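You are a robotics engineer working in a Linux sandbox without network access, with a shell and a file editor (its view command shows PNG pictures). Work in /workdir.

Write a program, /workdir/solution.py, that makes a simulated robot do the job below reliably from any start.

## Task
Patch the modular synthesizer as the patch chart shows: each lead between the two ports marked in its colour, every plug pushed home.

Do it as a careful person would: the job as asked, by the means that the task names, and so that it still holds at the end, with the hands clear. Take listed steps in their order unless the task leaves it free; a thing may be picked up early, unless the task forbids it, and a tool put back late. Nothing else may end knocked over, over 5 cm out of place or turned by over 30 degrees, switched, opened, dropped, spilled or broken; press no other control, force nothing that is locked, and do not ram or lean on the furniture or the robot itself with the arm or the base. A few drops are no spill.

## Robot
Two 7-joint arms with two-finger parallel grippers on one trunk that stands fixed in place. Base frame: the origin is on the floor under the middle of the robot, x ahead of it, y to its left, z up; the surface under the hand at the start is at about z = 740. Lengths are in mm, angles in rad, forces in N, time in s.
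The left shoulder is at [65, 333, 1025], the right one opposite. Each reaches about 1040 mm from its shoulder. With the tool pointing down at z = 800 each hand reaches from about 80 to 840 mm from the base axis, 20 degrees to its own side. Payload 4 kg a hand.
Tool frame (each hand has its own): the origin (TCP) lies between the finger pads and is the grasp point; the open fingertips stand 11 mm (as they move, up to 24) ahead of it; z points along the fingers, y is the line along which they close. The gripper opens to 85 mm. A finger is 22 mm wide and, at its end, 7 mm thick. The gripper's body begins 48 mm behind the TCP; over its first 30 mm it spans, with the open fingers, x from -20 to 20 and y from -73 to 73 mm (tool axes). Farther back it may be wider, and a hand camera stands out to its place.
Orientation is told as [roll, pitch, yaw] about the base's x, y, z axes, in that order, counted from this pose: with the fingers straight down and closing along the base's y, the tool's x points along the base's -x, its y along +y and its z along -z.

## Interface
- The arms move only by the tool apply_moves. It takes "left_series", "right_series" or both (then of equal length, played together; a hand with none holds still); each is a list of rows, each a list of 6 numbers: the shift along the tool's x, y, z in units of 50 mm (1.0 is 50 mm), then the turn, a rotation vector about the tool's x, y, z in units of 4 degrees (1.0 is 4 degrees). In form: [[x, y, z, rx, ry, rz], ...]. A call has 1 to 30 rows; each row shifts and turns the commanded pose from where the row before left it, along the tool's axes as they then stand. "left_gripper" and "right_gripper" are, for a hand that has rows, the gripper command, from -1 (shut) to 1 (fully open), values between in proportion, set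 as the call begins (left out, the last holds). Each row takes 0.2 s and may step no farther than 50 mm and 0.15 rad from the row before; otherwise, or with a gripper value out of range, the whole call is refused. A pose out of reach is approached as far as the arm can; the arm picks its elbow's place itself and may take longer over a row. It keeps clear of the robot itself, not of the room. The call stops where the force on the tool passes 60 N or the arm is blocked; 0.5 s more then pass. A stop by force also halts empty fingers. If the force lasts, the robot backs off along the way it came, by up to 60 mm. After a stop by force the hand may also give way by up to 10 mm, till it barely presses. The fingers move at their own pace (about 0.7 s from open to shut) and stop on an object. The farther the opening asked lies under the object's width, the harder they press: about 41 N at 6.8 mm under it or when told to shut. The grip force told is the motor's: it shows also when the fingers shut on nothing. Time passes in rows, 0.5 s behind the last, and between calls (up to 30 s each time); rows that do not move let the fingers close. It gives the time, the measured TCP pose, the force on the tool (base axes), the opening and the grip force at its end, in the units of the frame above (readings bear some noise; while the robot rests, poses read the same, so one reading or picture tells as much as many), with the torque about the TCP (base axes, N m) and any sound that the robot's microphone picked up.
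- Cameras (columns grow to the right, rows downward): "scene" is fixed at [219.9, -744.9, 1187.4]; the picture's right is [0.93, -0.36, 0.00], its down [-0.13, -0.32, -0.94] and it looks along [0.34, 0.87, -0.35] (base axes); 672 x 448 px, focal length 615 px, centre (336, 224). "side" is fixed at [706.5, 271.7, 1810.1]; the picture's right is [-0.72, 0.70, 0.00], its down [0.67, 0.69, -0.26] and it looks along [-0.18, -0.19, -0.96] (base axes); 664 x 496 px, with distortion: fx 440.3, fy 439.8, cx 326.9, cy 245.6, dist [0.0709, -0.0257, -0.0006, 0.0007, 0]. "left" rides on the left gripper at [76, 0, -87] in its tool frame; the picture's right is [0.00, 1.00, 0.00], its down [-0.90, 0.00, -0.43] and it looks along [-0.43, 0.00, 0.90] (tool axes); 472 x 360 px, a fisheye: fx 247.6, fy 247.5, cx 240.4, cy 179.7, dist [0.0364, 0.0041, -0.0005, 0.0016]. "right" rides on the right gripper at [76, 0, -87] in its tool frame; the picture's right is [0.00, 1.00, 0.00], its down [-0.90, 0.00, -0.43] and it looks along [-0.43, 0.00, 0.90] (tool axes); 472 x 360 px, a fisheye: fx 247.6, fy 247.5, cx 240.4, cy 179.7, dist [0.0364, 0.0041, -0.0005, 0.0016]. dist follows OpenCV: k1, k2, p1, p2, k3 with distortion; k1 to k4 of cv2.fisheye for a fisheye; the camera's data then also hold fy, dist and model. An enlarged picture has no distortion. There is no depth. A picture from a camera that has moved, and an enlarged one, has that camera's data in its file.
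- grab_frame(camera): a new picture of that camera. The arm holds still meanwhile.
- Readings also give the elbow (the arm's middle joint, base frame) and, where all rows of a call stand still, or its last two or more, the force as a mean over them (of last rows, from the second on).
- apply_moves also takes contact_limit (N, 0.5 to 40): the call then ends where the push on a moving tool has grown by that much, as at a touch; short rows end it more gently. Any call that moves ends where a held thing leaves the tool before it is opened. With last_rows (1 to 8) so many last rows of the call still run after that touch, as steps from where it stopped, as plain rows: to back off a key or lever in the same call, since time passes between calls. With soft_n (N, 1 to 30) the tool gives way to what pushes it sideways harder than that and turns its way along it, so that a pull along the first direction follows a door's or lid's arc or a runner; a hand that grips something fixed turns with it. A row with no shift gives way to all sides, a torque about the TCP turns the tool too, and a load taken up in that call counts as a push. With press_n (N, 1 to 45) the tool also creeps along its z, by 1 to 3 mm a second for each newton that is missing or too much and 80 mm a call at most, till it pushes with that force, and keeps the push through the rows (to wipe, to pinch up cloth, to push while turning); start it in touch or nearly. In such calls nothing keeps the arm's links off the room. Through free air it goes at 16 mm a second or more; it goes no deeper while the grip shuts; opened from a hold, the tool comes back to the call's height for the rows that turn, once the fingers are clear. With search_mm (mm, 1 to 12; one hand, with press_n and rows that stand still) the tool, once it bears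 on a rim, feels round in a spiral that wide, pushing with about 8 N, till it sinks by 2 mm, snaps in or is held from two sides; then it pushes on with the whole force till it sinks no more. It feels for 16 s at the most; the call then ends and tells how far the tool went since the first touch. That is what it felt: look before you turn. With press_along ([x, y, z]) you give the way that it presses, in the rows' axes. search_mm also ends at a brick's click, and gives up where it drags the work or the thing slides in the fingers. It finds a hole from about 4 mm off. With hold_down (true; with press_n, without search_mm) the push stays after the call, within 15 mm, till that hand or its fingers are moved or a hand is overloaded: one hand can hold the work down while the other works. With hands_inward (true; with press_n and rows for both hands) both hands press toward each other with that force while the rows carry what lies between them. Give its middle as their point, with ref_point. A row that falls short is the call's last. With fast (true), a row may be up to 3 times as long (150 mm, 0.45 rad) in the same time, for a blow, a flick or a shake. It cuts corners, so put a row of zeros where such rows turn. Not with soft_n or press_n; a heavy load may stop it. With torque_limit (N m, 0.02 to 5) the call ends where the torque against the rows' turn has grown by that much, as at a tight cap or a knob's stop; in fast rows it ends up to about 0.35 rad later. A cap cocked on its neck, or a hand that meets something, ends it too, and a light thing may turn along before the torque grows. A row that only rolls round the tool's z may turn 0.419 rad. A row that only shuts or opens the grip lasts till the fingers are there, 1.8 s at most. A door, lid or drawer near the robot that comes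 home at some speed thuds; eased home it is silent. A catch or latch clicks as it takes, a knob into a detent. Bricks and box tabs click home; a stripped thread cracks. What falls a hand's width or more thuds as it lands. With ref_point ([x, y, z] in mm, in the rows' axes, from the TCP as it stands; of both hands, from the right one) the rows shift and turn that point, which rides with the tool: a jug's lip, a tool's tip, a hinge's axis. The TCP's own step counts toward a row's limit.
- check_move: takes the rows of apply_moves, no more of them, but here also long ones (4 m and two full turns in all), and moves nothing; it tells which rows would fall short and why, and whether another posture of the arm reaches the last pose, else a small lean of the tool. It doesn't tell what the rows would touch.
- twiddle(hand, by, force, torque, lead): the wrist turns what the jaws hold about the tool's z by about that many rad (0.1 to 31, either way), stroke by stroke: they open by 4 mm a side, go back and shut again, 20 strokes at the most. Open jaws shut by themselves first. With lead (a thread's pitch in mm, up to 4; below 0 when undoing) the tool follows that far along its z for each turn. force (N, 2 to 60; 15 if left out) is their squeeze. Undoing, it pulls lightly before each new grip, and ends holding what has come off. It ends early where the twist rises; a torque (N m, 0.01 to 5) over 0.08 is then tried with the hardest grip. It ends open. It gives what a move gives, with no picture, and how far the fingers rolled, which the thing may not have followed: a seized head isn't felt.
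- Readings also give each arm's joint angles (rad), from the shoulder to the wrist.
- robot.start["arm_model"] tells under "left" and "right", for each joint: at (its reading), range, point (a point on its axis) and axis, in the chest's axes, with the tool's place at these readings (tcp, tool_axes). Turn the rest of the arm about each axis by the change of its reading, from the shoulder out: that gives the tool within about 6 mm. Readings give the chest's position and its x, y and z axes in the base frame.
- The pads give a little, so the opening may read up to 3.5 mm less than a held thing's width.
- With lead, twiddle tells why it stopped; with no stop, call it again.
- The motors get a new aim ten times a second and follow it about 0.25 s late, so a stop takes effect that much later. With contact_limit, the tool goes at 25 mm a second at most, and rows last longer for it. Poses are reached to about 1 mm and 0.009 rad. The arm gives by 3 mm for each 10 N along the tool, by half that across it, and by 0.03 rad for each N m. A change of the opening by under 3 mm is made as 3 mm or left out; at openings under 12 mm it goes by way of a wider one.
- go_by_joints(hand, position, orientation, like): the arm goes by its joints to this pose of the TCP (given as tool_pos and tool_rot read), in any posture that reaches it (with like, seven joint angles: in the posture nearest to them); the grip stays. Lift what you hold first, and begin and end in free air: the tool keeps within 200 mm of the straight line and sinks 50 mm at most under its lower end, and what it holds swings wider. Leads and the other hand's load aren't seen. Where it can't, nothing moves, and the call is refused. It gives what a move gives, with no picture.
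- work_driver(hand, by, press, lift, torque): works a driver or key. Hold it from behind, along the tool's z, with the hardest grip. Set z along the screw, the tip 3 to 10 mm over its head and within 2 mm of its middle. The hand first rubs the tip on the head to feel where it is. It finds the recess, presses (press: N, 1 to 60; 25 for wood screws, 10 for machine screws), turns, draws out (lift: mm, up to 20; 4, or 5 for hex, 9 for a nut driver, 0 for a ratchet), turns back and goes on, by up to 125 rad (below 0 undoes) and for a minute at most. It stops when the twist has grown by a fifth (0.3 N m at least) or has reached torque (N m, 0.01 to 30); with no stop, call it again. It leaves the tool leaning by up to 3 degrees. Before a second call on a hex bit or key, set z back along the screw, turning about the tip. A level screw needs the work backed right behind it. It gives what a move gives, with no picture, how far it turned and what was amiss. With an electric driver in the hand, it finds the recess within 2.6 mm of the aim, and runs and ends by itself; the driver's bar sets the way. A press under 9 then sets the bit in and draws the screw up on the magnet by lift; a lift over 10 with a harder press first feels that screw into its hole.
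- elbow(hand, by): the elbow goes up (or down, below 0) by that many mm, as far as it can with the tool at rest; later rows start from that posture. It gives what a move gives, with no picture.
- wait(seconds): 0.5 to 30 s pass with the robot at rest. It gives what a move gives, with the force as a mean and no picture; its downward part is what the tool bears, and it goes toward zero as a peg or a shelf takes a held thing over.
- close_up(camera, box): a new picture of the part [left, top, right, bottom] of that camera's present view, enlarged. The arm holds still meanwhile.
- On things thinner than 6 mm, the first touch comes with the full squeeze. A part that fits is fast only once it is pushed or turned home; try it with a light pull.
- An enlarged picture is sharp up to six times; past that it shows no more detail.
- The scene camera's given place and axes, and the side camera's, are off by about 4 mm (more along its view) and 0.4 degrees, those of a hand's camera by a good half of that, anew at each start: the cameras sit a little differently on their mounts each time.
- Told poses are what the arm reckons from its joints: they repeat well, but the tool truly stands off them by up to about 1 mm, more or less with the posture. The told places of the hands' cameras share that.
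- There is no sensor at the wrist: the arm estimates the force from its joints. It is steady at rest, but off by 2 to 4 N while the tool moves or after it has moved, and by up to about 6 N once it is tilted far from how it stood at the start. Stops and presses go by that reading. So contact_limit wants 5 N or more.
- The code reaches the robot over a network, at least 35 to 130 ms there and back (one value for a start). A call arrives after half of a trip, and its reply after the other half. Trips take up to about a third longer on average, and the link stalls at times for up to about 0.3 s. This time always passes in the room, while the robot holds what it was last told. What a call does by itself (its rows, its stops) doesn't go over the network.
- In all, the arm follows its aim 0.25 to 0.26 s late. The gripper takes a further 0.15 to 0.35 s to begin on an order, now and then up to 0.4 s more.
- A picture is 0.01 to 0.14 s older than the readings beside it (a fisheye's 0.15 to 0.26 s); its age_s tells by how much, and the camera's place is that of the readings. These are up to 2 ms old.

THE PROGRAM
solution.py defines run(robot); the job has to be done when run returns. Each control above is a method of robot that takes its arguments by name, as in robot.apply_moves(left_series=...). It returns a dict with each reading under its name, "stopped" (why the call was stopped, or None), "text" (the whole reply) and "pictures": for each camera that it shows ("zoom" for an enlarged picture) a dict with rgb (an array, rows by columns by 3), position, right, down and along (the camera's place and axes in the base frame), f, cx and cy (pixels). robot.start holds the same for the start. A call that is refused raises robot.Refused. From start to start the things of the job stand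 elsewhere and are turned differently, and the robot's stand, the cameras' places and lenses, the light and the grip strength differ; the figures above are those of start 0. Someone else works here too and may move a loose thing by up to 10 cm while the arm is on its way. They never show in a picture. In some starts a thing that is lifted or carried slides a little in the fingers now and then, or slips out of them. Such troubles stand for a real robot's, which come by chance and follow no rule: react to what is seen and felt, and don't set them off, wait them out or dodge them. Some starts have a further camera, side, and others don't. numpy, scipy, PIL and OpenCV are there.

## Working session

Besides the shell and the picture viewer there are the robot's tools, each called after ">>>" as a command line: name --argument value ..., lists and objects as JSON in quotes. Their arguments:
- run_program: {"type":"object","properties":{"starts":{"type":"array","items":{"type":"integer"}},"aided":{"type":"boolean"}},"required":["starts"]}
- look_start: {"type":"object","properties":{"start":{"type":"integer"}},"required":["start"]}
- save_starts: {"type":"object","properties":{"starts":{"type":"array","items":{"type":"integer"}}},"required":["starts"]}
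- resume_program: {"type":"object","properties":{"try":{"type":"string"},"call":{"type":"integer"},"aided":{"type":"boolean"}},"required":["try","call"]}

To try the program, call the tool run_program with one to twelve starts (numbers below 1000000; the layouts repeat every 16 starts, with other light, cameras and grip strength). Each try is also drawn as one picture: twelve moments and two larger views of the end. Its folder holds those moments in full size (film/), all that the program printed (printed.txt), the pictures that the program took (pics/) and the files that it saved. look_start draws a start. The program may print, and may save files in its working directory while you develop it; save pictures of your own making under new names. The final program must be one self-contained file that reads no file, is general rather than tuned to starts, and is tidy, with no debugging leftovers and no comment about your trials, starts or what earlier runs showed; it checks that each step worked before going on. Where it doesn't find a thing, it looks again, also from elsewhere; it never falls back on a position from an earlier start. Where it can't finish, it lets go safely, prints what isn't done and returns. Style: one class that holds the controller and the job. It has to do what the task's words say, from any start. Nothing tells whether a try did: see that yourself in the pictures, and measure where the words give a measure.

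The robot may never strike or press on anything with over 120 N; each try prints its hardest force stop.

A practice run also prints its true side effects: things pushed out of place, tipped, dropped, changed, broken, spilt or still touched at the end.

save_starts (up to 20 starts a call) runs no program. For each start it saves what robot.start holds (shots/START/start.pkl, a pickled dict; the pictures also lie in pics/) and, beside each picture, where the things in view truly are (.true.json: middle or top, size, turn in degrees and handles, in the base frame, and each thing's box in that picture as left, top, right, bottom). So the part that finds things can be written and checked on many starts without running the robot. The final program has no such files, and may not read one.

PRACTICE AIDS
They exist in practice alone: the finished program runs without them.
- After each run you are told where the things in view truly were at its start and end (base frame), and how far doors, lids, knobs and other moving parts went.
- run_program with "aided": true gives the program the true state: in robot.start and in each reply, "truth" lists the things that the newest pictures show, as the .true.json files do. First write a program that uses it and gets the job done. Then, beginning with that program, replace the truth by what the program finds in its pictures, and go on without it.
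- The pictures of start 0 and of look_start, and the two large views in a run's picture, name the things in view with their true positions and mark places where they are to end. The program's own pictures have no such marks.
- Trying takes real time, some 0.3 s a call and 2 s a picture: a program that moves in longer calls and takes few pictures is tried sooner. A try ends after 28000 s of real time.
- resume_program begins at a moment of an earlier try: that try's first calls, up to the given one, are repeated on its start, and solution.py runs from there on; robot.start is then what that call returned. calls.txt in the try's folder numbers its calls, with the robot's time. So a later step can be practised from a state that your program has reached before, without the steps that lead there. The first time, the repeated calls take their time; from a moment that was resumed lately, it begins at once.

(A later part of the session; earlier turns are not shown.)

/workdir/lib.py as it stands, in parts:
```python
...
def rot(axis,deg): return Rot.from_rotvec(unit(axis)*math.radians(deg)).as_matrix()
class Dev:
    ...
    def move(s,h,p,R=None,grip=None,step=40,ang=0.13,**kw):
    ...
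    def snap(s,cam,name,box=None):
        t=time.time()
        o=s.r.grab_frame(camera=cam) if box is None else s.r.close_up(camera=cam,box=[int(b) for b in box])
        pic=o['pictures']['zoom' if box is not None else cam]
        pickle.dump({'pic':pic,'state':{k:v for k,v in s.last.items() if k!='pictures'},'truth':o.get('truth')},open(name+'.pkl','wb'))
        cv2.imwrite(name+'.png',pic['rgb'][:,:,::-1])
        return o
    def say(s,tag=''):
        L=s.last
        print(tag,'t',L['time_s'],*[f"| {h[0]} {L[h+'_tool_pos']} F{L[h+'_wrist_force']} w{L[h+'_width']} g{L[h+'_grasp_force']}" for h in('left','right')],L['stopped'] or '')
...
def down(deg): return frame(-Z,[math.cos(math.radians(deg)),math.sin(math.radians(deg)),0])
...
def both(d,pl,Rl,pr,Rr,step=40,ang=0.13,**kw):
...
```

```bash
cd /workdir && cat exp.py; cat tmp/t5.py; cat mont.py
```

```text
def run(robot):
    d=Dev(robot); t0=time.time(); sc=pickle.load(open('/workdir/shots/0/start.pkl','rb'))['pictures']['scene']
    J=jack0(0,1)
    p,R=d.pose('left')
    d.grip('left',18)
    o=d.snap('scene','a0',boxof(sc,[J+[0,0,50],J-[0,0,20]],10)); print(truth(o,'yellow plug'))
    R=ins(-25,45)
    d.move('left',p+[0,0,7],R); d.grip('left',0); d.say('regrip')
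    def steps(h,zs,tag,lim=30):
        for z in zs:
            d.last=robot.apply_moves(**{h+'_series':[[float(x) for x in R.T@Z*z/50]+[0,0,0]]}); L=d.last; print(tag,np.round(L[h+'_tool_pos']-p,1),L[h+'_tool_rot'],L[h+'_wrist_force'],extra(L))
            if z<0 and L[h+'_wrist_force'][2]>lim or L[h+'_wrist_force'][2]<-7: break
        d.cmd[h]=d.pose(h)
    steps('left',[-2]*13,'push')
    o=d.snap('scene','a1',boxof(sc,[J+[0,0,50],J-[0,0,20]],10)); print(truth(o,'yellow plug'))
    steps('left',[3]*9,'pull')
    o=d.snap('scene','a2',boxof(sc,[J+[0,0,50],J-[0,0,20]],10)); print(truth(o,'yellow plug'))
    q=d.pose('left')[0]; d.move('left',q,R)
    d.last=robot.apply_moves(left_series=[[0]*6]*5,press_n=25,press_along=[float(x) for x in R.T@-Z]); d.say('press'); print(extra(d.last)); d.cmd['left']=d.pose('left')
    d.grip('left',20); d.move('left',d.pose('left')[0]-R[:,2]*60,R)
    o=d.snap('scene','a3',boxof(sc,[J+[0,0,50],J-[0,0,20]],10)); print(truth(o,'yellow plug'))
    d.move('left',[500,300,950],ins(-40,45))
    R=ins(5,45); J=jack0(2,0); pr=J+[-1,-1,1]-R@[-19.2,0,38.1]
    d.move('right',pr+[0,0,40],R); d.snap('scene','a4'); d.move('right',pr+[0,0,4],R)
    o=d.snap('scene','a5',boxof(sc,[J+[0,0,50],J-[0,0,20]],10)); print(truth(o,'yellow plug'))
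    d.last=robot.apply_moves(right_series=[[0]*6]*5,press_n=25,search_mm=6,press_along=[float(x) for x in R.T@-Z]); d.say('search'); print(extra(d.last)); d.cmd['right']=d.pose('right')
    o=d.snap('scene','a6',boxof(sc,[J+[0,0,50],J-[0,0,20]],10)); print(truth(o,'yellow plug'))
    d.grip('right',20); d.move('right',d.pose('right')[0]-R[:,2]*100,R)
    o=d.snap('scene','a7',boxof(sc,[J+[0,0,50],J-[0,0,20]],10)); print(truth(o,'yellow plug'))
    d.move('right',[450,-150,1000],ins(45,45)); d.last=robot.wait(seconds=4)
    d.snap('scene','a8',[250,120,470,300]); d.snap('side','a9',[230,190,420,360]);
import sys; sys.path.insert(0,'/workdir')
from lib import *
st=pickle.load(open('shots/0/start.pkl','rb'))
A={h:Arm(st,h) for h in('left','right')}
def follow(a,q,p,R,W=np.ones(7),n=40):
    p0,Ra,_,_=a.fk(q); w=Rot.from_matrix(Ra.T@R).as_rotvec(); q=np.array(q,float)
    for i in range(1,n+1):
        pi=p0+(np.array(p)-p0)*i/n; Ri=Ra@Rot.from_rotvec(w*i/n).as_matrix()
        for k in range(3):
            x,Q,P,Ax=a.fk(q); e=np.r_[(pi-x)/300,Rot.from_matrix(Ri@Q.T).as_rotvec()]
            J=np.vstack([np.cross(Ax,x-P).T/300,Ax.T]); q+=W*(J.T@np.linalg.solve((J*W)@J.T+1e-5*np.eye(6),e))
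    return q
data=[('right',[0.483, 0.382, -0.309, 0.974, 0.113, 1.801, 0.82],[420,-130,1080],ins(80,60),[-0.056, 0.094, -0.215, 1.787, -0.52, 1.131, 1.438]),
('right',[-0.056, 0.094, -0.215, 1.787, -0.52, 1.131, 1.438],[420,-70,900],ins(80,25),[-0.827, 1.264, -1.253, 2.283, -1.269, 0.002, 2.806]),
('right',[-0.827, 1.264, -1.253, 2.283, -1.269, 0.002, 2.806],[400,-140,940],ins(70,45),[-0.834, 0.452, -0.993, 2.337, -1.047, 0.396, 2.138]),
('right',[-0.834, 0.452, -0.993, 2.337, -1.047, 0.396, 2.138],[397.8, -36.8, 904.4],ins(70,45),[-0.541, 0.873, -1.332, 2.346, -1.073, -0.318, 1.998]),
('right',[-0.642, 0.763, -1.347, 2.302, -1.229, -0.286, 2.009],[562.8,43.7,913.6],ins(30,45),[-0.009, 0.937, -1.192, 1.915, -1.192, -0.913, 1.491]),
('left',[0.229, 0.124, 0.14, 2.243, 1.887, -0.679, -1.192],[582,224,894],ins(-25,45),[0.241, 0.485, 0.278, 2.238, 0.927, -0.518, -0.627]),
('left',[-0.014, 0.286, 0.305, 2.269, 1.984, -0.988, -0.744],[397.6, 83.8, 935.8],ins(-70,45),[0.25, 0.271, 0.12, 2.365, 1.641, -0.705, -0.75])]
for h,q,p,R,o in data:
    print(h,follow(A[h],q,p,R).round(2),np.round(o,2))
import sys, cv2, numpy as np
def mont(files,out,cols=3,scale=1.0,labels=True):
    ims=[]
    for f in files:
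        im=cv2.imread(f) if isinstance(f,str) else f
        if scale!=1: im=cv2.resize(im,None,fx=scale,fy=scale,interpolation=cv2.INTER_AREA if scale<1 else cv2.INTER_CUBIC)
        if labels and isinstance(f,str): cv2.putText(im,f.split('/')[-1][:-4],(3,14),0,0.5,(0,255,255),1)
        ims.append(im)
    h=max(i.shape[0] for i in ims); w=max(i.shape[1] for i in ims)
    ims=[cv2.copyMakeBorder(i,0,h-i.shape[0],0,w-i.shape[1],0) for i in ims]
    while len(ims)%cols: ims.append(np.zeros_like(ims[0]))
    cv2.imwrite(out,np.vstack([np.hstack(ims[i:i+cols]) for i in range(0,len(ims),cols)]))
if __name__=='__main__':
    mont(sys.argv[3:],'/workdir/tmp/m.png',int(sys.argv[1]),float(sys.argv[2]))
```

View /workdir/start0/pics/000_scene.png

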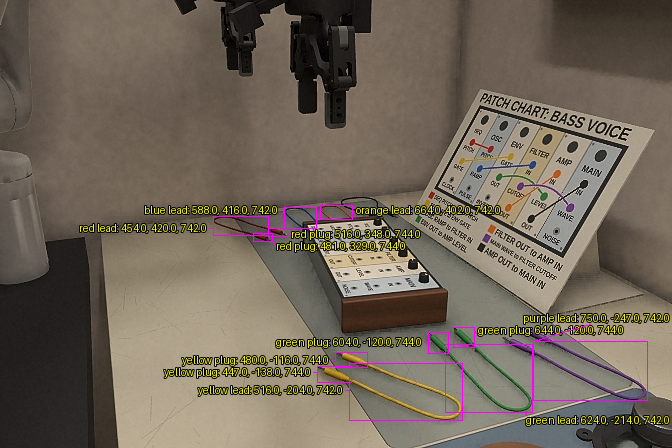

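View /workdir/start0/pics/000_side.png

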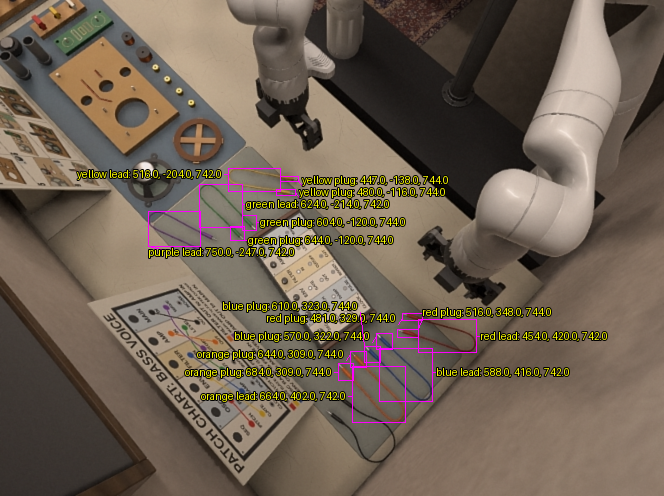

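```bash
cd /workdir && ls runs/004_start0 runs/014_start0 && python3 mont.py 3 1 runs/004_start0/s?.png
```

```text
runs/004_start0:
calls.txt
film
film.png
g0.pkl
g0.png
g1.pkl
g1.png
g2.pkl
g2.png
g3.pkl
g3.png
g4.pkl
g4.png
pics
printed.txt
s0.pkl
s0.png
s1.pkl
s1.png
s2.pkl
s2.png
s3.pkl
s3.png
s4.pkl
s4.png
s5.pkl
s5.png
solution.py
z0.pkl
z0.png
z1.pkl
z1.png
z2.pkl
z2.png
z3.pkl
z3.png
z4.pkl
z4.png
z5.pkl
z5.png

runs/014_start0:
a0.pkl
a0.png
a1.pkl
a1.png
a2.pkl
a2.png
a3.pkl
a3.png
a4.pkl
a4.png
a5.pkl
a5.png
a6.pkl
a6.png
a7.pkl
a7.png
a8.pkl
a8.png
a9.pkl
a9.png
calls.txt
film
film.png
pics
printed.txt
solution.py
```

View /workdir/tmp/m.png

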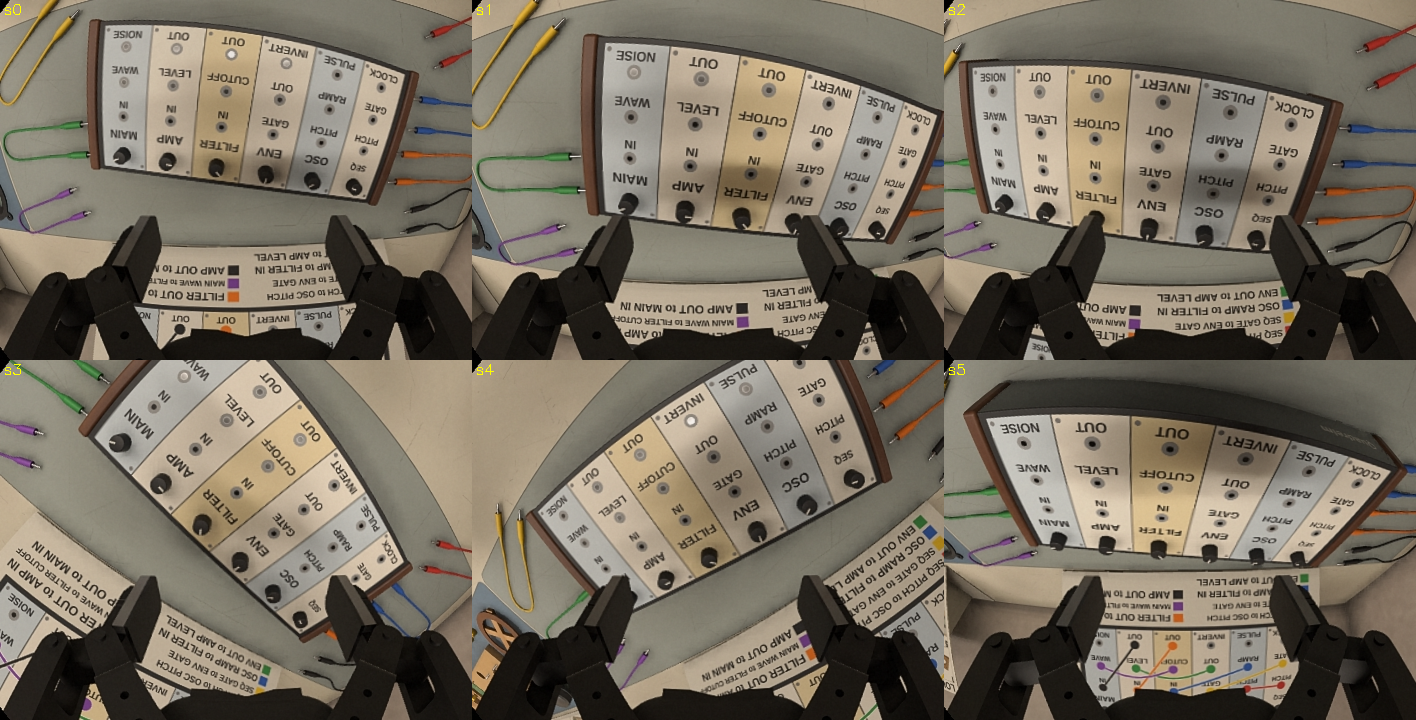

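```bash
cd /workdir && python3 mont.py 4 0.9 $(for i in $(seq 0 15); do echo shots/$i/pics/*left.png; done) && python3 -c "
import pickle,numpy as np
for i in range(16):
    s=pickle.load(open(f'shots/{i}/start.pkl','rb'))
    print(i,s['left_tool_pos'],s['right_tool_pos'],s['left_tool_rot'],s['chest position'],list(s['pictures']),np.round(s['pictures']['scene']['position']))
print({k:v for k,v in s['pictures']['left'].items() if k!='rgb'})
"
```

```text
0 [448.5, 307.2, 1068.4] [451.2, -87.7, 1060.7] [-0.002, -0.005, 0.002] [-0.0, 0.1, 1024.9] ['scene', 'right', 'left', 'side'] [ 220. -745. 1187.]
1 [465.7, 419.9, 1009.9] [375.8, -8.0, 1094.1] [0.0, 0.0, 0.0] [0.1, -0.0, 1024.7] ['scene', 'right', 'left', 'side'] [  25. -670. 1113.]
2 [449.7, 364.7, 1099.5] [450.8, -88.5, 1063.9] [0.0, 0.0, 0.002] [0.0, 0.1, 1024.9] ['scene', 'right', 'left', 'side'] [ 234. -778. 1093.]
3 [434.6, 326.1, 1097.2] [530.6, -115.9, 1027.2] [0.0, 0.0, 0.0] [-0.0, -0.0, 1024.7] ['scene', 'right', 'left', 'side'] [  81. -663. 1162.]
4 [381.3, 387.0, 1076.9] [455.7, -63.0, 1100.4] [0.0, 0.0, 0.0] [0.0, 0.0, 1024.9] ['scene', 'right', 'left', 'side'] [ 220. -638. 1281.]
5 [324.4, 325.8, 1025.1] [376.3, -6.6, 1063.1] [0.0, 0.0, 0.0] [-0.1, 0.2, 1024.7] ['scene', 'right', 'left', 'side'] [ 353. -806. 1164.]
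6 [393.0, 375.6, 1087.4] [375.5, -17.7, 1092.8] [-0.003, 0.0, 0.0] [-0.0, -0.2, 1024.9] ['scene', 'right', 'left', 'side'] [ 430. -760. 1116.]
7 [473.8, 410.2, 1037.2] [374.1, -37.2, 1084.3] [-0.003, -0.002, 0.0] [0.1, -0.1, 1024.9] ['scene', 'right', 'left', 'side'] [ 290. -748. 1159.]
8 [377.8, 390.9, 1057.4] [487.2, -536.7, 1037.6] [0.0, 0.0, 0.0] [-0.1, -0.1, 1024.9] ['scene', 'right', 'left', 'side'] [ 684. -655. 1714.]
9 [403.4, 486.0, 1106.3] [503.8, -499.7, 1089.0] [0.0, 0.0, 0.0] [0.1, -0.1, 1024.7] ['scene', 'right', 'left', 'side'] [ 151. -660. 1547.]
10 [485.6, 318.8, 1001.4] [375.8, -14.7, 1087.8] [0.0, 0.0, 0.0] [-0.1, -0.1, 1024.9] ['scene', 'right', 'left', 'side'] [ 225. -709. 1204.]
11 [509.4, 365.4, 1032.4] [450.6, -91.8, 1082.4] [0.0, -0.002, 0.0] [-0.2, -0.1, 1024.7] ['scene', 'right', 'left', 'side'] [ 106. -574. 1248.]
12 [451.2, 435.2, 1086.8] [494.2, -523.5, 1027.0] [0.0, 0.002, 0.003] [-0.1, -0.0, 1024.9] ['scene', 'right', 'left', 'side'] [ 847. -631. 1673.]
13 [424.3, 461.9, 1106.4] [494.4, -522.8, 1029.2] [0.0, 0.0, 0.0] [0.1, -0.1, 1024.8] ['scene', 'right', 'left', 'side'] [ 144. -746. 1487.]
14 [465.1, 421.5, 1075.2] [374.9, -24.3, 1035.5] [0.002, -0.002, 0.0] [0.0, -0.0, 1024.8] ['scene', 'right', 'left', 'side'] [ 241. -715. 1098.]
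15 [472.4, 412.1, 1102.4] [376.2, -15.2, 1022.8] [0.002, 0.0, 0.002] [-0.2, 0.2, 1024.6] ['scene', 'right', 'left', 'side'] [ 362.   93. 1793.]
{'position': array([ 396.9,  411.8, 1189.4]), 'right': array([0.    , 1.    , 0.0026]), 'down': array([ 0.9029, -0.0012,  0.4297]), 'along': array([ 0.4297,  0.0023, -0.9029]), 'f': 247.6, 'cx': 240.4, 'cy': 179.7, 'fy': 247.5, 'dist': array([ 0.0364,  0.0041, -0.0005,  0.0016]), 'model': 'fisheye', 'age_s': 0.231}
```

View /workdir/tmp/m.png

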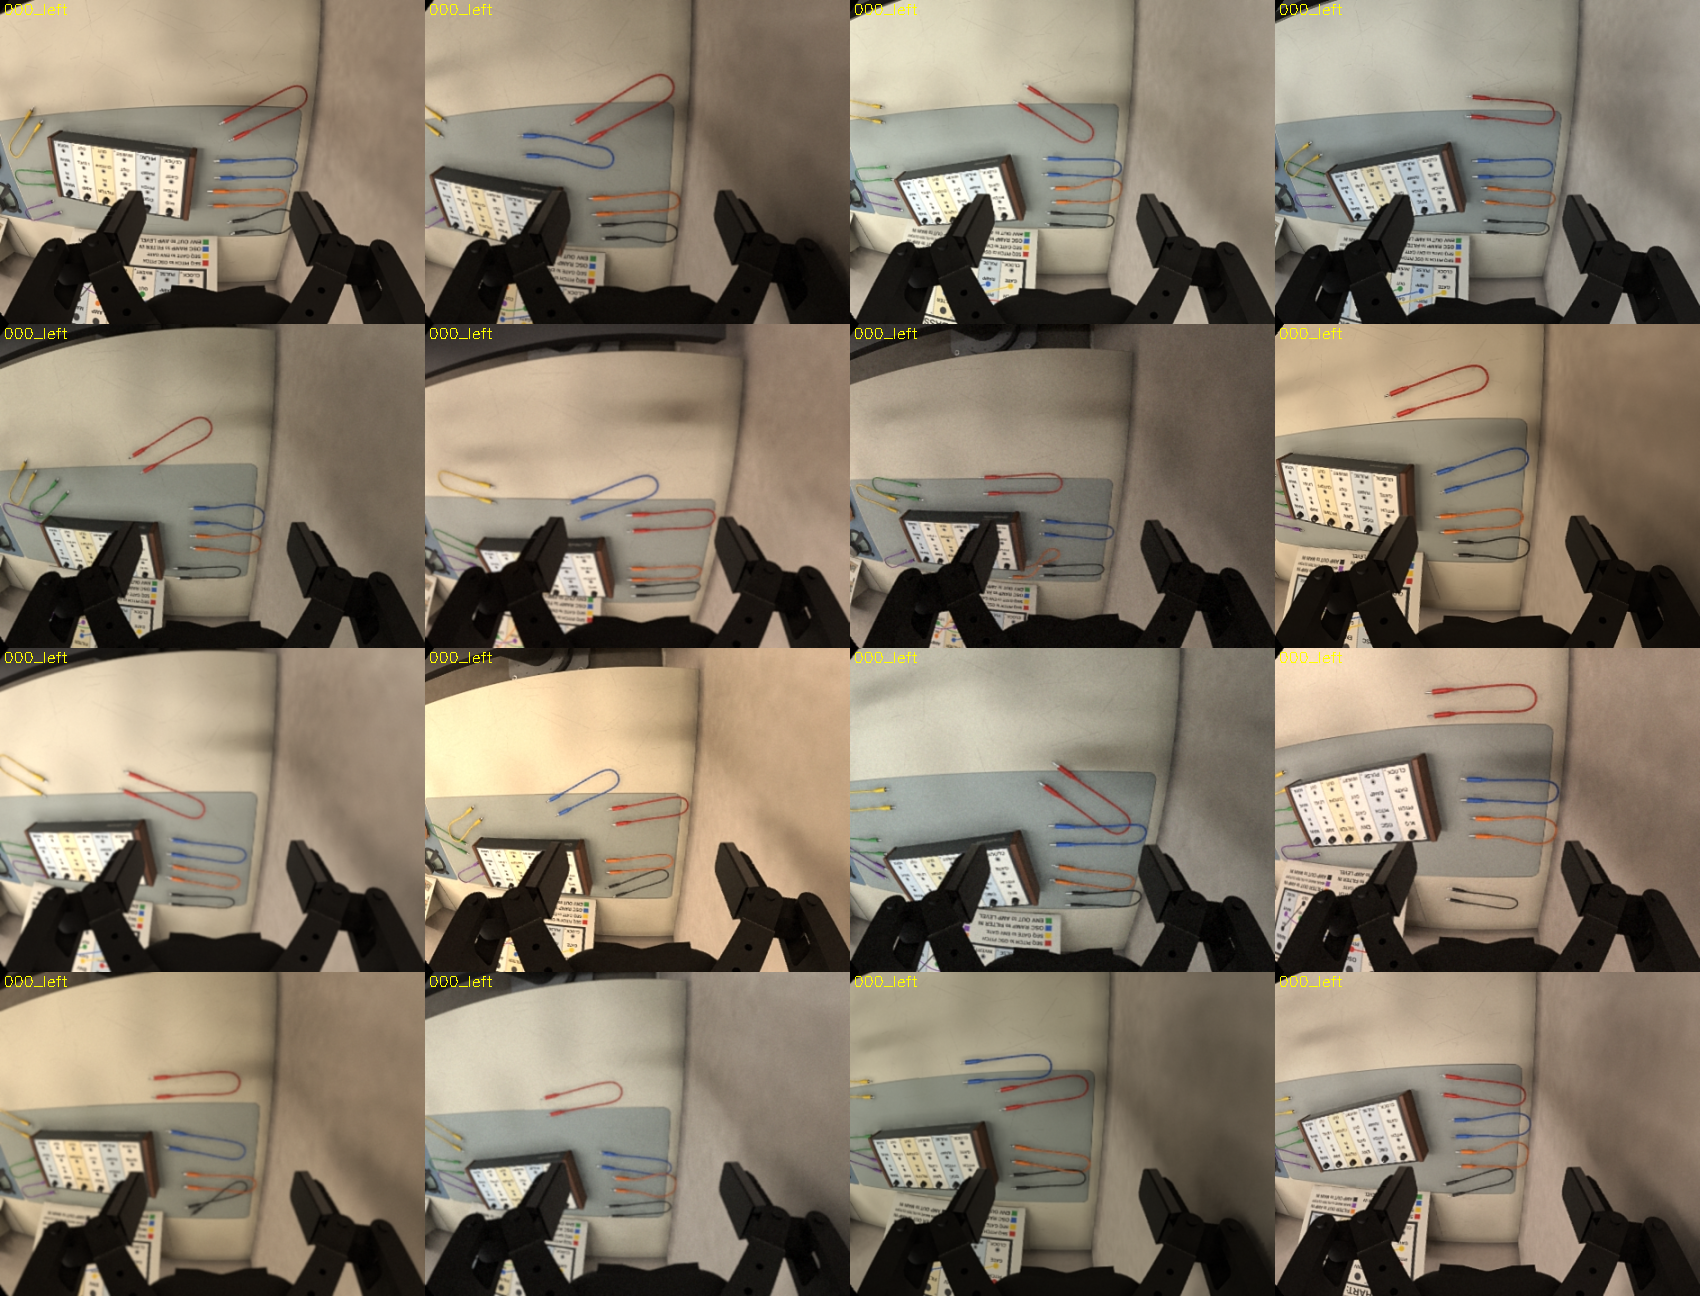

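```bash
cd /workdir && cat > exp.py <<'E'
def run(robot):
    d=Dev(robot); D=down(180)
    both(d,[560,400,1040],D,[560,-60,1040],D,step=48)
    d.snap('left','L0'); d.snap('left','Lf',[130,150,350,300]); d.snap('right','Rf',[130,150,350,300])
    both(d,[660,400,1000],D,[640,-130,1000],D,step=48)
    d.snap('left','L1'); d.snap('left','L1z',[110,10,370,270]); d.snap('right','R1'); d.snap('right','R1z',[110,10,370,270])
    both(d,[500,420,1060],D,[640,130,1000],D,step=48)
    d.snap('right','S0'); d.snap('right','S1',[50,10,270,230]); d.snap('right','S2',[210,10,430,230])
    d.move('right',[640,110,1050],rot([0,1,0],-42)@D,step=48)
    d.snap('right','C0'); d.snap('right','C1',[100,0,380,260])
    d.say()
E
cat lib.py exp.py > solution.py
```

```text
(no output)
```

>>> run_program --starts '[16,17,18,19,20,21,22,23]' --aided true

```text
start 16: the program ran to its end; ended at 8 s after 16 calls; force stops 0; side effects: none; picture: runs/015_start16/film.png
truly, at the start (base frame, mm): red lead middle [454.0, 420.0, 742.0]; red plug middle [481.0, 329.0, 744.0], turned 65.0 degrees; red plug middle [516.0, 348.0, 744.0], turned 172.0 degrees; yellow lead middle [516.0, -204.0, 742.0]; yellow plug middle [447.0, -138.0, 744.0], turned -171.0 degrees; yellow plug middle [480.0, -116.0, 744.0], turned 61.0 degrees; blue lead middle [588.0, 416.0, 742.0]; blue plug middle [570.0, 322.0, 744.0], turned 38.0 degrees; blue plug middle [610.0, 323.0, 744.0], turned 145.0 degrees; green lead middle [624.0, -213.0, 742.0]; green plug middle [604.0, -120.0, 744.0], turned 155.0 degrees; green plug middle [644.0, -120.0, 744.0], turned 27.0 degrees; orange lead middle [664.0, 402.0, 742.0]; orange plug middle [644.0, 309.0, 744.0], turned 43.0 degrees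; orange plug middle [684.0, 309.0, 744.0], turned 136.0 degrees; purple lead middle [750.0, -247.0, 742.0]
truly, at the end (base frame, mm): red lead middle [454.0, 420.0, 742.0]; red plug middle [481.0, 329.0, 744.0], turned 65.0 degrees; red plug middle [516.0, 348.0, 744.0], turned 172.0 degrees; yellow lead middle [516.0, -204.0, 742.0]; yellow plug middle [447.0, -138.0, 744.0], turned -171.0 degrees; yellow plug middle [480.0, -116.0, 744.0], turned 61.0 degrees; blue lead middle [588.0, 416.0, 742.0]; blue plug middle [570.0, 322.0, 744.0], turned 38.0 degrees; blue plug middle [610.0, 323.0, 744.0], turned 145.0 degrees; green lead middle [624.0, -213.0, 742.0]; green plug middle [604.0, -120.0, 744.0], turned 155.0 degrees; green plug middle [644.0, -120.0, 744.0], turned 27.0 degrees; orange lead middle [664.0, 402.0, 742.0]; orange plug middle [644.0, 309.0, 744.0], turned 43.0 degrees; orange plug middle [684.0, 309.0, 744.0], turned 136.0 degrees; purple lead middle [750.0, -247.0, 742.0]
MOVE left [ 500  420 1060] -> [ 553.2  413.1 1040.1] err 57.2 0.002 None
MOVE right [ 640  130 1000] -> [639.   23.6 999.6] err 106.4 0.003 None
 t 7.5 | l [553.4, 413.1, 1039.8] F[0.2, 0.7, -1.0] w85.2 g0.0 | r [640.6, 109.1, 1050.0] F[0.3, -0.4, -2.0] w85.2 g0.1

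start 17: the program ran to its end; ended at 9 s after 16 calls; force stops 0; side effects: none; picture: runs/015_start17/film.png
truly, at the start (base frame, mm): red lead middle [453.0, 412.0, 742.0]; red plug middle [481.0, 320.0, 744.0], turned 47.0 degrees; red plug middle [515.0, 339.0, 745.0], turned -160.0 degrees; yellow lead middle [419.0, -98.0, 742.0]; yellow plug middle [454.0, -9.0, 744.0], turned 121.0 degrees; yellow plug middle [488.0, -32.0, 744.0], turned -8.0 degrees; blue lead middle [544.0, 306.0, 742.0]; blue plug middle [508.0, 215.0, 744.0], turned 61.0 degrees; blue plug middle [548.0, 213.0, 744.0], turned 141.0 degrees; green lead middle [575.0, -259.0, 742.0]; green plug middle [550.0, -166.0, 744.0], turned 158.0 degrees; green plug middle [590.0, -164.0, 744.0], turned 29.0 degrees; orange lead middle [653.0, 430.0, 742.0]; orange plug middle [640.0, 335.0, 744.0], turned 41.0 degrees; orange plug middle [680.0, 338.0, 744.0], turned 148.0 degrees; purple lead middle [760.0, -245.0, 742.0]
truly, at the end (base frame, mm): red lead middle [453.0, 412.0, 742.0]; red plug middle [481.0, 320.0, 744.0], turned 47.0 degrees; red plug middle [515.0, 339.0, 745.0], turned -160.0 degrees; yellow lead middle [419.0, -98.0, 742.0]; yellow plug middle [454.0, -9.0, 744.0], turned 121.0 degrees; yellow plug middle [488.0, -32.0, 744.0], turned -8.0 degrees; blue lead middle [544.0, 306.0, 742.0]; blue plug middle [508.0, 215.0, 744.0], turned 61.0 degrees; blue plug middle [548.0, 213.0, 744.0], turned 141.0 degrees; green lead middle [575.0, -259.0, 742.0]; green plug middle [550.0, -166.0, 744.0], turned 158.0 degrees; green plug middle [590.0, -164.0, 744.0], turned 29.0 degrees; orange lead middle [653.0, 430.0, 742.0]; orange plug middle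 [640.0, 335.0, 744.0], turned 41.0 degrees; orange plug middle [680.0, 338.0, 744.0], turned 148.0 degrees; purple lead middle [760.0, -245.0, 742.0]
MOVE left [ 500  420 1060] -> [ 553.2  413.6 1040.1] err 57.2 0.003 None
MOVE right [ 640  130 1000] -> [ 639.6   22.3 1000. ] err 107.7 0.003 None
 t 9.1 | l [553.1, 413.7, 1040.1] F[0.6, 0.8, 0.3] w85.1 g0.0 | r [640.3, 109.5, 1049.7] F[1.7, 1.3, -0.6] w85.1 g0.0

start 18: the program ran to its end; ended at 8 s after 16 calls; force stops 0; side effects: none; picture: runs/015_start18/film.png
truly, at the start (base frame, mm): red lead middle [495.0, 365.0, 742.0]; red plug middle [427.0, 298.0, 744.0], turned 2.0 degrees; red plug middle [460.0, 276.0, 744.0], turned 110.0 degrees; yellow lead middle [429.0, -204.0, 742.0]; yellow plug middle [431.0, -108.0, 744.0], turned 142.0 degrees; yellow plug middle [470.0, -117.0, 744.0], turned 13.0 degrees; blue lead middle [603.0, 427.0, 742.0]; blue plug middle [578.0, 334.0, 744.0], turned 38.0 degrees; blue plug middle [618.0, 332.0, 744.0], turned 134.0 degrees; green lead middle [629.0, -243.0, 742.0]; green plug middle [602.0, -152.0, 744.0], turned 160.0 degrees; green plug middle [642.0, -149.0, 744.0], turned 31.0 degrees; orange lead middle [668.0, 441.0, 742.0]; orange plug middle [655.0, 350.0, 744.0], turned 19.0 degrees; orange plug middle [695.0, 351.0, 744.0], turned 156.0 degrees; purple lead middle [720.0, -252.0, 742.0]
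truly, at the end (base frame, mm): red lead middle [495.0, 365.0, 742.0]; red plug middle [427.0, 298.0, 744.0], turned 2.0 degrees; red plug middle [460.0, 276.0, 744.0], turned 110.0 degrees; yellow lead middle [429.0, -204.0, 742.0]; yellow plug middle [431.0, -108.0, 744.0], turned 142.0 degrees; yellow plug middle [470.0, -117.0, 744.0], turned 13.0 degrees; blue lead middle [603.0, 427.0, 742.0]; blue plug middle [578.0, 334.0, 744.0], turned 38.0 degrees; blue plug middle [618.0, 332.0, 744.0], turned 134.0 degrees; green lead middle [629.0, -243.0, 742.0]; green plug middle [602.0, -152.0, 744.0], turned 160.0 degrees; green plug middle [642.0, -149.0, 744.0], turned 31.0 degrees; orange lead middle [668.0, 441.0, 742.0]; orange plug middle [655.0, 350.0, 744.0], turned 19.0 degrees; orange plug middle [695.0, 351.0, 744.0], turned 156.0 degrees; purple lead middle [720.0, -252.0, 742.0]
MOVE left [ 500  420 1060] -> [ 552.9  412.5 1039.7] err 57.2 0.003 None
MOVE right [ 640  130 1000] -> [639.   24.1 999.2] err 105.9 0.002 None
 t 7.6 | l [553.0, 412.7, 1039.5] F[-1.5, -0.1, -0.5] w85.1 g0.1 | r [639.8, 109.9, 1049.9] F[0.1, 1.0, -0.2] w85.1 g0.1

start 19: the program ran to its end; ended at 9 s after 16 calls; force stops 0; side effects: none; picture: runs/015_start19/film.png
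truly, at the start (base frame, mm): red lead middle [459.0, 393.0, 742.0]; red plug middle [431.0, 302.0, 744.0], turned 31.0 degrees; red plug middle [470.0, 298.0, 744.0], turned 138.0 degrees; yellow lead middle [577.0, -230.0, 745.0]; yellow plug middle [522.0, -158.0, 744.0], turned -163.0 degrees; yellow plug middle [557.0, -132.0, 745.0], turned -83.0 degrees; blue lead middle [588.0, 402.0, 742.0]; blue plug middle [568.0, 309.0, 744.0], turned 43.0 degrees; blue plug middle [608.0, 309.0, 744.0], turned 136.0 degrees; green lead middle [603.0, -236.0, 742.0]; green plug middle [607.0, -137.0, 744.0], turned 154.0 degrees; green plug middle [644.0, -153.0, 744.0], turned 122.0 degrees; orange lead middle [670.0, 420.0, 742.0]; orange plug middle [639.0, 329.0, 744.0], turned 29.0 degrees; orange plug middle [679.0, 324.0, 744.0], turned 137.0 degrees; purple lead middle [708.0, -249.0, 742.0]
truly, at the end (base frame, mm): red lead middle [459.0, 393.0, 742.0]; red plug middle [431.0, 302.0, 744.0], turned 31.0 degrees; red plug middle [470.0, 298.0, 744.0], turned 138.0 degrees; yellow lead middle [577.0, -230.0, 745.0]; yellow plug middle [522.0, -158.0, 744.0], turned -163.0 degrees; yellow plug middle [557.0, -132.0, 745.0], turned -83.0 degrees; blue lead middle [588.0, 402.0, 742.0]; blue plug middle [568.0, 309.0, 744.0], turned 43.0 degrees; blue plug middle [608.0, 309.0, 744.0], turned 136.0 degrees; green lead middle [603.0, -236.0, 742.0]; green plug middle [607.0, -137.0, 744.0], turned 154.0 degrees; green plug middle [644.0, -153.0, 744.0], turned 122.0 degrees; orange lead middle [670.0, 420.0, 742.0]; orange plug middle [639.0, 329.0, 744.0], turned 29.0 degrees; orange plug middle [679.0, 324.0, 744.0], turned 137.0 degrees; purple lead middle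 [708.0, -249.0, 742.0]
MOVE left [ 500  420 1060] -> [ 552.7  413.3 1040.1] err 56.7 0.004 None
MOVE right [ 640  130 1000] -> [ 638.5   24.1 1000. ] err 105.9 0.003 None
 t 8.6 | l [552.7, 413.3, 1040.0] F[-0.5, 0.8, -0.8] w85.2 g0.0 | r [640.7, 110.1, 1049.8] F[1.2, -0.5, -3.3] w85.2 g0.0

start 20: the program ran to its end; ended at 8 s after 16 calls; force stops 0; side effects: none; picture: runs/015_start20/film.png
truly, at the start (base frame, mm): red lead middle [403.0, 320.0, 742.0]; red plug middle [429.0, 229.0, 744.0], turned 64.0 degrees; red plug middle [464.0, 247.0, 744.0], turned 172.0 degrees; yellow lead middle [516.0, -164.0, 742.0]; yellow plug middle [442.0, -103.0, 744.0], turned -167.0 degrees; yellow plug middle [473.0, -78.0, 744.0], turned 74.0 degrees; blue lead middle [583.0, 441.0, 742.0]; blue plug middle [557.0, 350.0, 744.0], turned 26.0 degrees; blue plug middle [597.0, 350.0, 744.0], turned 163.0 degrees; green lead middle [560.0, -77.0, 745.0]; green plug middle [495.0, -10.0, 744.0], turned -151.0 degrees; green plug middle [528.0, 14.0, 744.0], turned -146.0 degrees; orange lead middle [662.0, 440.0, 742.0]; orange plug middle [635.0, 350.0, 744.0], turned 15.0 degrees; orange plug middle [674.0, 347.0, 744.0], turned 156.0 degrees; purple lead middle [590.0, -211.0, 742.0]
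truly, at the end (base frame, mm): red lead middle [403.0, 320.0, 742.0]; red plug middle [429.0, 229.0, 744.0], turned 64.0 degrees; red plug middle [464.0, 247.0, 744.0], turned 172.0 degrees; yellow lead middle [516.0, -164.0, 742.0]; yellow plug middle [442.0, -103.0, 744.0], turned -167.0 degrees; yellow plug middle [473.0, -78.0, 744.0], turned 74.0 degrees; blue lead middle [583.0, 441.0, 742.0]; blue plug middle [557.0, 350.0, 744.0], turned 26.0 degrees; blue plug middle [597.0, 350.0, 744.0], turned 163.0 degrees; green lead middle [560.0, -77.0, 745.0]; green plug middle [495.0, -10.0, 744.0], turned -151.0 degrees; green plug middle [528.0, 14.0, 744.0], turned -146.0 degrees; orange lead middle [662.0, 440.0, 742.0]; orange plug middle [635.0, 350.0, 744.0], turned 15.0 degrees; orange plug middle [674.0, 347.0, 744.0], turned 156.0 degrees; purple lead middle [590.0, -211.0, 742.0]
MOVE left [ 500  420 1060] -> [ 553.7  412.5 1040.3] err 57.7 0.004 None
MOVE right [ 640  130 1000] -> [639.2  24.1 999.3] err 105.9 0.003 None
 t 7.8 | l [553.5, 412.8, 1040.0] F[0.7, 0.5, 0.8] w85.0 g0.1 | r [640.3, 109.3, 1050.3] F[-0.4, -2.2, 0.0] w85.0 g0.0

start 21: the program ran to its end; ended at 9 s after 16 calls; force stops 0; side effects: none; picture: runs/015_start21/film.png
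truly, at the start (base frame, mm): red lead middle [503.0, 412.0, 742.0]; red plug middle [487.0, 318.0, 744.0], turned 39.0 degrees; red plug middle [527.0, 320.0, 744.0], turned 147.0 degrees; yellow lead middle [419.0, -101.0, 742.0]; yellow plug middle [423.0, -5.0, 744.0], turned 141.0 degrees; yellow plug middle [461.0, -15.0, 744.0], turned 12.0 degrees; blue lead middle [443.0, 294.0, 742.0]; blue plug middle [457.0, 200.0, 744.0], turned 57.0 degrees; blue plug middle [494.0, 214.0, 744.0], turned 164.0 degrees; green lead middle [598.0, -231.0, 742.0]; green plug middle [605.0, -135.0, 744.0], turned 139.0 degrees; green plug middle [644.0, -146.0, 744.0], turned 10.0 degrees; orange lead middle [660.0, 406.0, 742.0]; orange plug middle [639.0, 312.0, 744.0], turned 36.0 degrees; orange plug middle [679.0, 312.0, 744.0], turned 143.0 degrees; purple lead middle [696.0, -265.0, 742.0]
truly, at the end (base frame, mm): red lead middle [503.0, 412.0, 742.0]; red plug middle [487.0, 318.0, 744.0], turned 39.0 degrees; red plug middle [527.0, 320.0, 744.0], turned 147.0 degrees; yellow lead middle [419.0, -101.0, 742.0]; yellow plug middle [423.0, -5.0, 744.0], turned 141.0 degrees; yellow plug middle [461.0, -15.0, 744.0], turned 12.0 degrees; blue lead middle [443.0, 294.0, 742.0]; blue plug middle [457.0, 200.0, 744.0], turned 57.0 degrees; blue plug middle [494.0, 214.0, 744.0], turned 164.0 degrees; green lead middle [598.0, -231.0, 742.0]; green plug middle [605.0, -135.0, 744.0], turned 139.0 degrees; green plug middle [644.0, -146.0, 744.0], turned 10.0 degrees; orange lead middle [660.0, 406.0, 742.0]; orange plug middle [639.0, 312.0, 744.0], turned 36.0 degrees; orange plug middle [679.0, 312.0, 744.0], turned 143.0 degrees; purple lead middle [696.0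, -265.0, 742.0]
MOVE left [ 500  420 1060] -> [ 553.2  413.9 1039.6] err 57.3 0.0 None
MOVE right [ 640  130 1000] -> [639.2  22.7 999.8] err 107.3 0.004 None
 t 9.3 | l [553.1, 413.8, 1039.5] F[-0.2, 0.6, -1.3] w85.3 g0.1 | r [640.0, 109.5, 1050.3] F[-0.4, 0.0, 0.7] w85.3 g0.0

start 22: the program ran to its end; ended at 8 s after 16 calls; force stops 0; side effects: none; picture: runs/015_start22/film.png
truly, at the start (base frame, mm): red lead middle [518.0, 298.0, 742.0]; red plug middle [501.0, 204.0, 744.0], turned 38.0 degrees; red plug middle [541.0, 205.0, 744.0], turned 146.0 degrees; yellow lead middle [555.0, -198.0, 742.0]; yellow plug middle [561.0, -102.0, 744.0], turned 142.0 degrees; yellow plug middle [600.0, -113.0, 744.0], turned 16.0 degrees; blue lead middle [645.0, 425.0, 742.0]; blue plug middle [614.0, 335.0, 744.0], turned 29.0 degrees; blue plug middle [654.0, 330.0, 744.0], turned 137.0 degrees; green lead middle [528.0, -107.0, 742.0]; green plug middle [520.0, -12.0, 744.0], turned 154.0 degrees; green plug middle [560.0, -17.0, 744.0], turned 27.0 degrees; orange lead middle [755.0, 304.0, 742.0]; orange plug middle [776.0, 226.0, 744.0], turned 25.0 degrees; orange plug middle [816.0, 229.0, 744.0], turned 159.0 degrees; purple lead middle [814.0, -222.0, 742.0]
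truly, at the end (base frame, mm): red lead middle [518.0, 298.0, 742.0]; red plug middle [501.0, 204.0, 744.0], turned 38.0 degrees; red plug middle [541.0, 205.0, 744.0], turned 146.0 degrees; yellow lead middle [555.0, -198.0, 742.0]; yellow plug middle [561.0, -102.0, 744.0], turned 142.0 degrees; yellow plug middle [600.0, -113.0, 744.0], turned 16.0 degrees; blue lead middle [645.0, 425.0, 742.0]; blue plug middle [614.0, 335.0, 744.0], turned 29.0 degrees; blue plug middle [654.0, 330.0, 744.0], turned 137.0 degrees; green lead middle [528.0, -107.0, 742.0]; green plug middle [520.0, -12.0, 744.0], turned 154.0 degrees; green plug middle [560.0, -17.0, 744.0], turned 27.0 degrees; orange lead middle [755.0, 304.0, 742.0]; orange plug middle [776.0, 226.0, 744.0], turned 25.0 degrees; orange plug middle [816.0, 229.0, 744.0], turned 159.0 degrees; purple lead middle [814.0, -222.0, 742.0]
MOVE left [ 500  420 1060] -> [ 553.3  413.1 1040.9] err 57.0 0.003 None
MOVE right [ 640  130 1000] -> [639.5  23.4 999.4] err 106.6 0.002 None
 t 7.8 | l [553.9, 413.2, 1040.2] F[-0.4, 1.4, -0.8] w85.2 g0.1 | r [639.8, 110.0, 1049.3] F[-1.4, 0.3, 2.0] w85.2 g0.0

start 23: the program ran to its end; ended at 9 s after 16 calls; force stops 0; side effects: none; picture: runs/015_start23/film.png
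truly, at the start (base frame, mm): red lead middle [398.0, 342.0, 742.0]; red plug middle [403.0, 247.0, 744.0], turned 51.0 degrees; red plug middle [441.0, 257.0, 744.0], turned 158.0 degrees; yellow lead middle [551.0, -253.0, 742.0]; yellow plug middle [516.0, -163.0, 744.0], turned 164.0 degrees; yellow plug middle [556.0, -157.0, 744.0], turned 35.0 degrees; blue lead middle [543.0, 416.0, 742.0]; blue plug middle [552.0, 321.0, 744.0], turned 54.0 degrees; blue plug middle [591.0, 333.0, 744.0], turned 162.0 degrees; green lead middle [613.0, -218.0, 742.0]; green plug middle [604.0, -122.0, 744.0], turned 148.0 degrees; green plug middle [644.0, -127.0, 744.0], turned 20.0 degrees; orange lead middle [661.0, 412.0, 742.0]; orange plug middle [651.0, 317.0, 744.0], turned 42.0 degrees; orange plug middle [691.0, 322.0, 744.0], turned 150.0 degrees; purple lead middle [693.0, -224.0, 742.0]
truly, at the end (base frame, mm): red lead middle [398.0, 342.0, 742.0]; red plug middle [403.0, 247.0, 744.0], turned 51.0 degrees; red plug middle [441.0, 257.0, 744.0], turned 158.0 degrees; yellow lead middle [551.0, -253.0, 742.0]; yellow plug middle [516.0, -163.0, 744.0], turned 164.0 degrees; yellow plug middle [556.0, -157.0, 744.0], turned 35.0 degrees; blue lead middle [543.0, 416.0, 742.0]; blue plug middle [552.0, 321.0, 744.0], turned 54.0 degrees; blue plug middle [591.0, 333.0, 744.0], turned 162.0 degrees; green lead middle [613.0, -218.0, 742.0]; green plug middle [604.0, -122.0, 744.0], turned 148.0 degrees; green plug middle [644.0, -127.0, 744.0], turned 20.0 degrees; orange lead middle [661.0, 412.0, 742.0]; orange plug middle [651.0, 317.0, 744.0], turned 42.0 degrees; orange plug middle [691.0, 322.0, 744.0], turned 150.0 degrees; purple lead middle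 [693.0, -224.0, 742.0]
MOVE left [ 500  420 1060] -> [ 552.4  412.8 1040.3] err 56.4 0.002 None
MOVE right [ 640  130 1000] -> [639.2  23.  999.8] err 107.0 0.002 None
 t 8.3 | l [552.6, 413.0, 1039.9] F[0.7, -0.9, -0.2] w85.1 g0.1 | r [640.2, 109.9, 1051.0] F[-1.1, 0.7, 2.2] w85.1 g0.1
```

```bash
cd /workdir; ls runs; ls -la --time-style=full-iso runs/*start1[6-9]/C1.pkl runs/*start2?/C1.pkl
```

```text
002_start15
003_start0
004_start0
005_start0
006_start0
007_start0
008_start0
009_start0
010_start0
011_start0
012_start0
013_start0
014_start0
015_start16
015_start17
015_start18
015_start19
015_start20
015_start21
015_start22
015_start23
-rw-r--r-- 1 agent agent 675587 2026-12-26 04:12:39.498437886 +0000 runs/015_start16/C1.pkl
-rw-r--r-- 1 agent agent 675591 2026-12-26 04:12:40.724808943 +0000 runs/015_start17/C1.pkl
-rw-r--r-- 1 agent agent 675591 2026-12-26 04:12:09.866127332 +0000 runs/015_start18/C1.pkl
-rw-r--r-- 1 agent agent 675589 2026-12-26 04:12:40.153439475 +0000 runs/015_start19/C1.pkl
-rw-r--r-- 1 agent agent 675591 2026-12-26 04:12:38.859410339 +0000 runs/015_start20/C1.pkl
-rw-r--r-- 1 agent agent 675582 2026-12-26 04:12:12.572882428 +0000 runs/015_start21/C1.pkl
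-rw-r--r-- 1 agent agent 675589 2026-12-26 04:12:10.028658908 +0000 runs/015_start22/C1.pkl
-rw-r--r-- 1 agent agent 675586 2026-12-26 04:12:09.857503705 +0000 runs/015_start23/C1.pkl
```

```bash
cd /workdir && python3 -c "
import pickle
for n in ['L1','S0']:
    s=pickle.load(open(f'runs/015_start16/{n}.pkl','rb'))['state']; print(s['text'][:1500]); print()
"; cat runs/015_start16/calls.txt | cut -c1-200; python3 mont.py 4 0.9 runs/015_start21/{L0,Lf,L1,L1z,R1,R1z,S0,S1,S2,C0,C1,Rf}.png
```

```text
time_s: 2.7
left_tool_pos: [659.9, 400.0, 999.2]
left_tool_rot: [0.002, 0.005, 0.002]
left_wrist_force: [-1.5, 0.1, -0.5]
left_moment: [0.07, -0.12, -0.09]
left_width: 85.2
left_grasp_force: 0.1
left_joint angles: [0.248, 0.888, 1.03, 0.892, -0.728, 1.66, -2.655]
left_elbow: [382.1, 256.9, 1285.9]
right_tool_pos: [639.9, -130.7, 999.5]
right_tool_rot: [0.002, 0.003, 0.002]
right_wrist_force: [0.0, 0.3, -0.1]
right_moment: [-0.09, 0.11, -0.07]
right_width: 85.2
right_grasp_force: 0.1
right_joint angles: [0.23, 0.81, -0.267, 0.806, 0.188, 1.545, 2.721]
right_elbow: [356.9, -266.2, 1316.0]
left joints allow a turn about the tool's z of: [6.283, -0.524]
right joints allow a turn about the tool's z of: [6.283, -0.349]
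chest position: [-0.2, 0.1, 1024.6]
chest axes: [[1.0, 0.0, 0.0001], [0.0, 1.0, 0.0], [-0.0001, 0.0, 1.0]]

time_s: 5.1
left_tool_pos: [553.2, 413.1, 1040.1]
left_tool_rot: [0.0, -0.002, 0.0]
left_wrist_force: [0.2, -0.5, -1.0]
left_moment: [0.36, 0.05, -0.06]
left_width: 85.2
left_grasp_force: 0.0
left_joint angles: [0.435, 0.642, 1.152, 1.293, -0.581, 1.553, -2.503]
left_elbow: [297.0, 230.1, 1358.0]
right_tool_pos: [639.0, 23.6, 999.6]
right_tool_rot: [0.002, -0.002, 0.0]
right_wrist_force: [-0.8, -0.8, 1.1]
right_moment: [-0.01, -0.24, 0.11]
right_width: 85.2
right_grasp_force: 0.0
right_joint angles: [0.545, 1.166, -0.194, 0.024, 0.19, 1.948, 2.594]
right_elbow: [393.0, -135.0, 1191.0]
right hand out of reach, approached as far as the arm can: row 4 (row 4: joint 4 at its end (1 is at the shoulder); short by 19.0 mm and 0.0 rad)
left joints allow a turn about the tool's z of: [6.109, -0.873]
right joints allow a turn about the tool's z of: [5.585, -0.349]
chest position: [-0.1, 0.1, 1024.6]
chest axes: [[1.0, 0.0001, 0.0], [-0.0001, 1.0, 0.0], [0.0, 0.0, 1.0]]

1 1.2 s apply_moves
2 1.3 s grab_frame
3 1.4 s close_up
4 1.5 s close_up
5 2.7 s apply_moves
6 2.8 s grab_frame
7 2.9 s close_up
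8 3.0 s grab_frame
9 3.1 s close_up
10 5.1 s apply_moves
11 5.2 s grab_frame
12 5.3 s close_up
13 5.4 s close_up
14 7.5 s apply_moves
15 7.6 s grab_frame
16 7.7 s close_up
```

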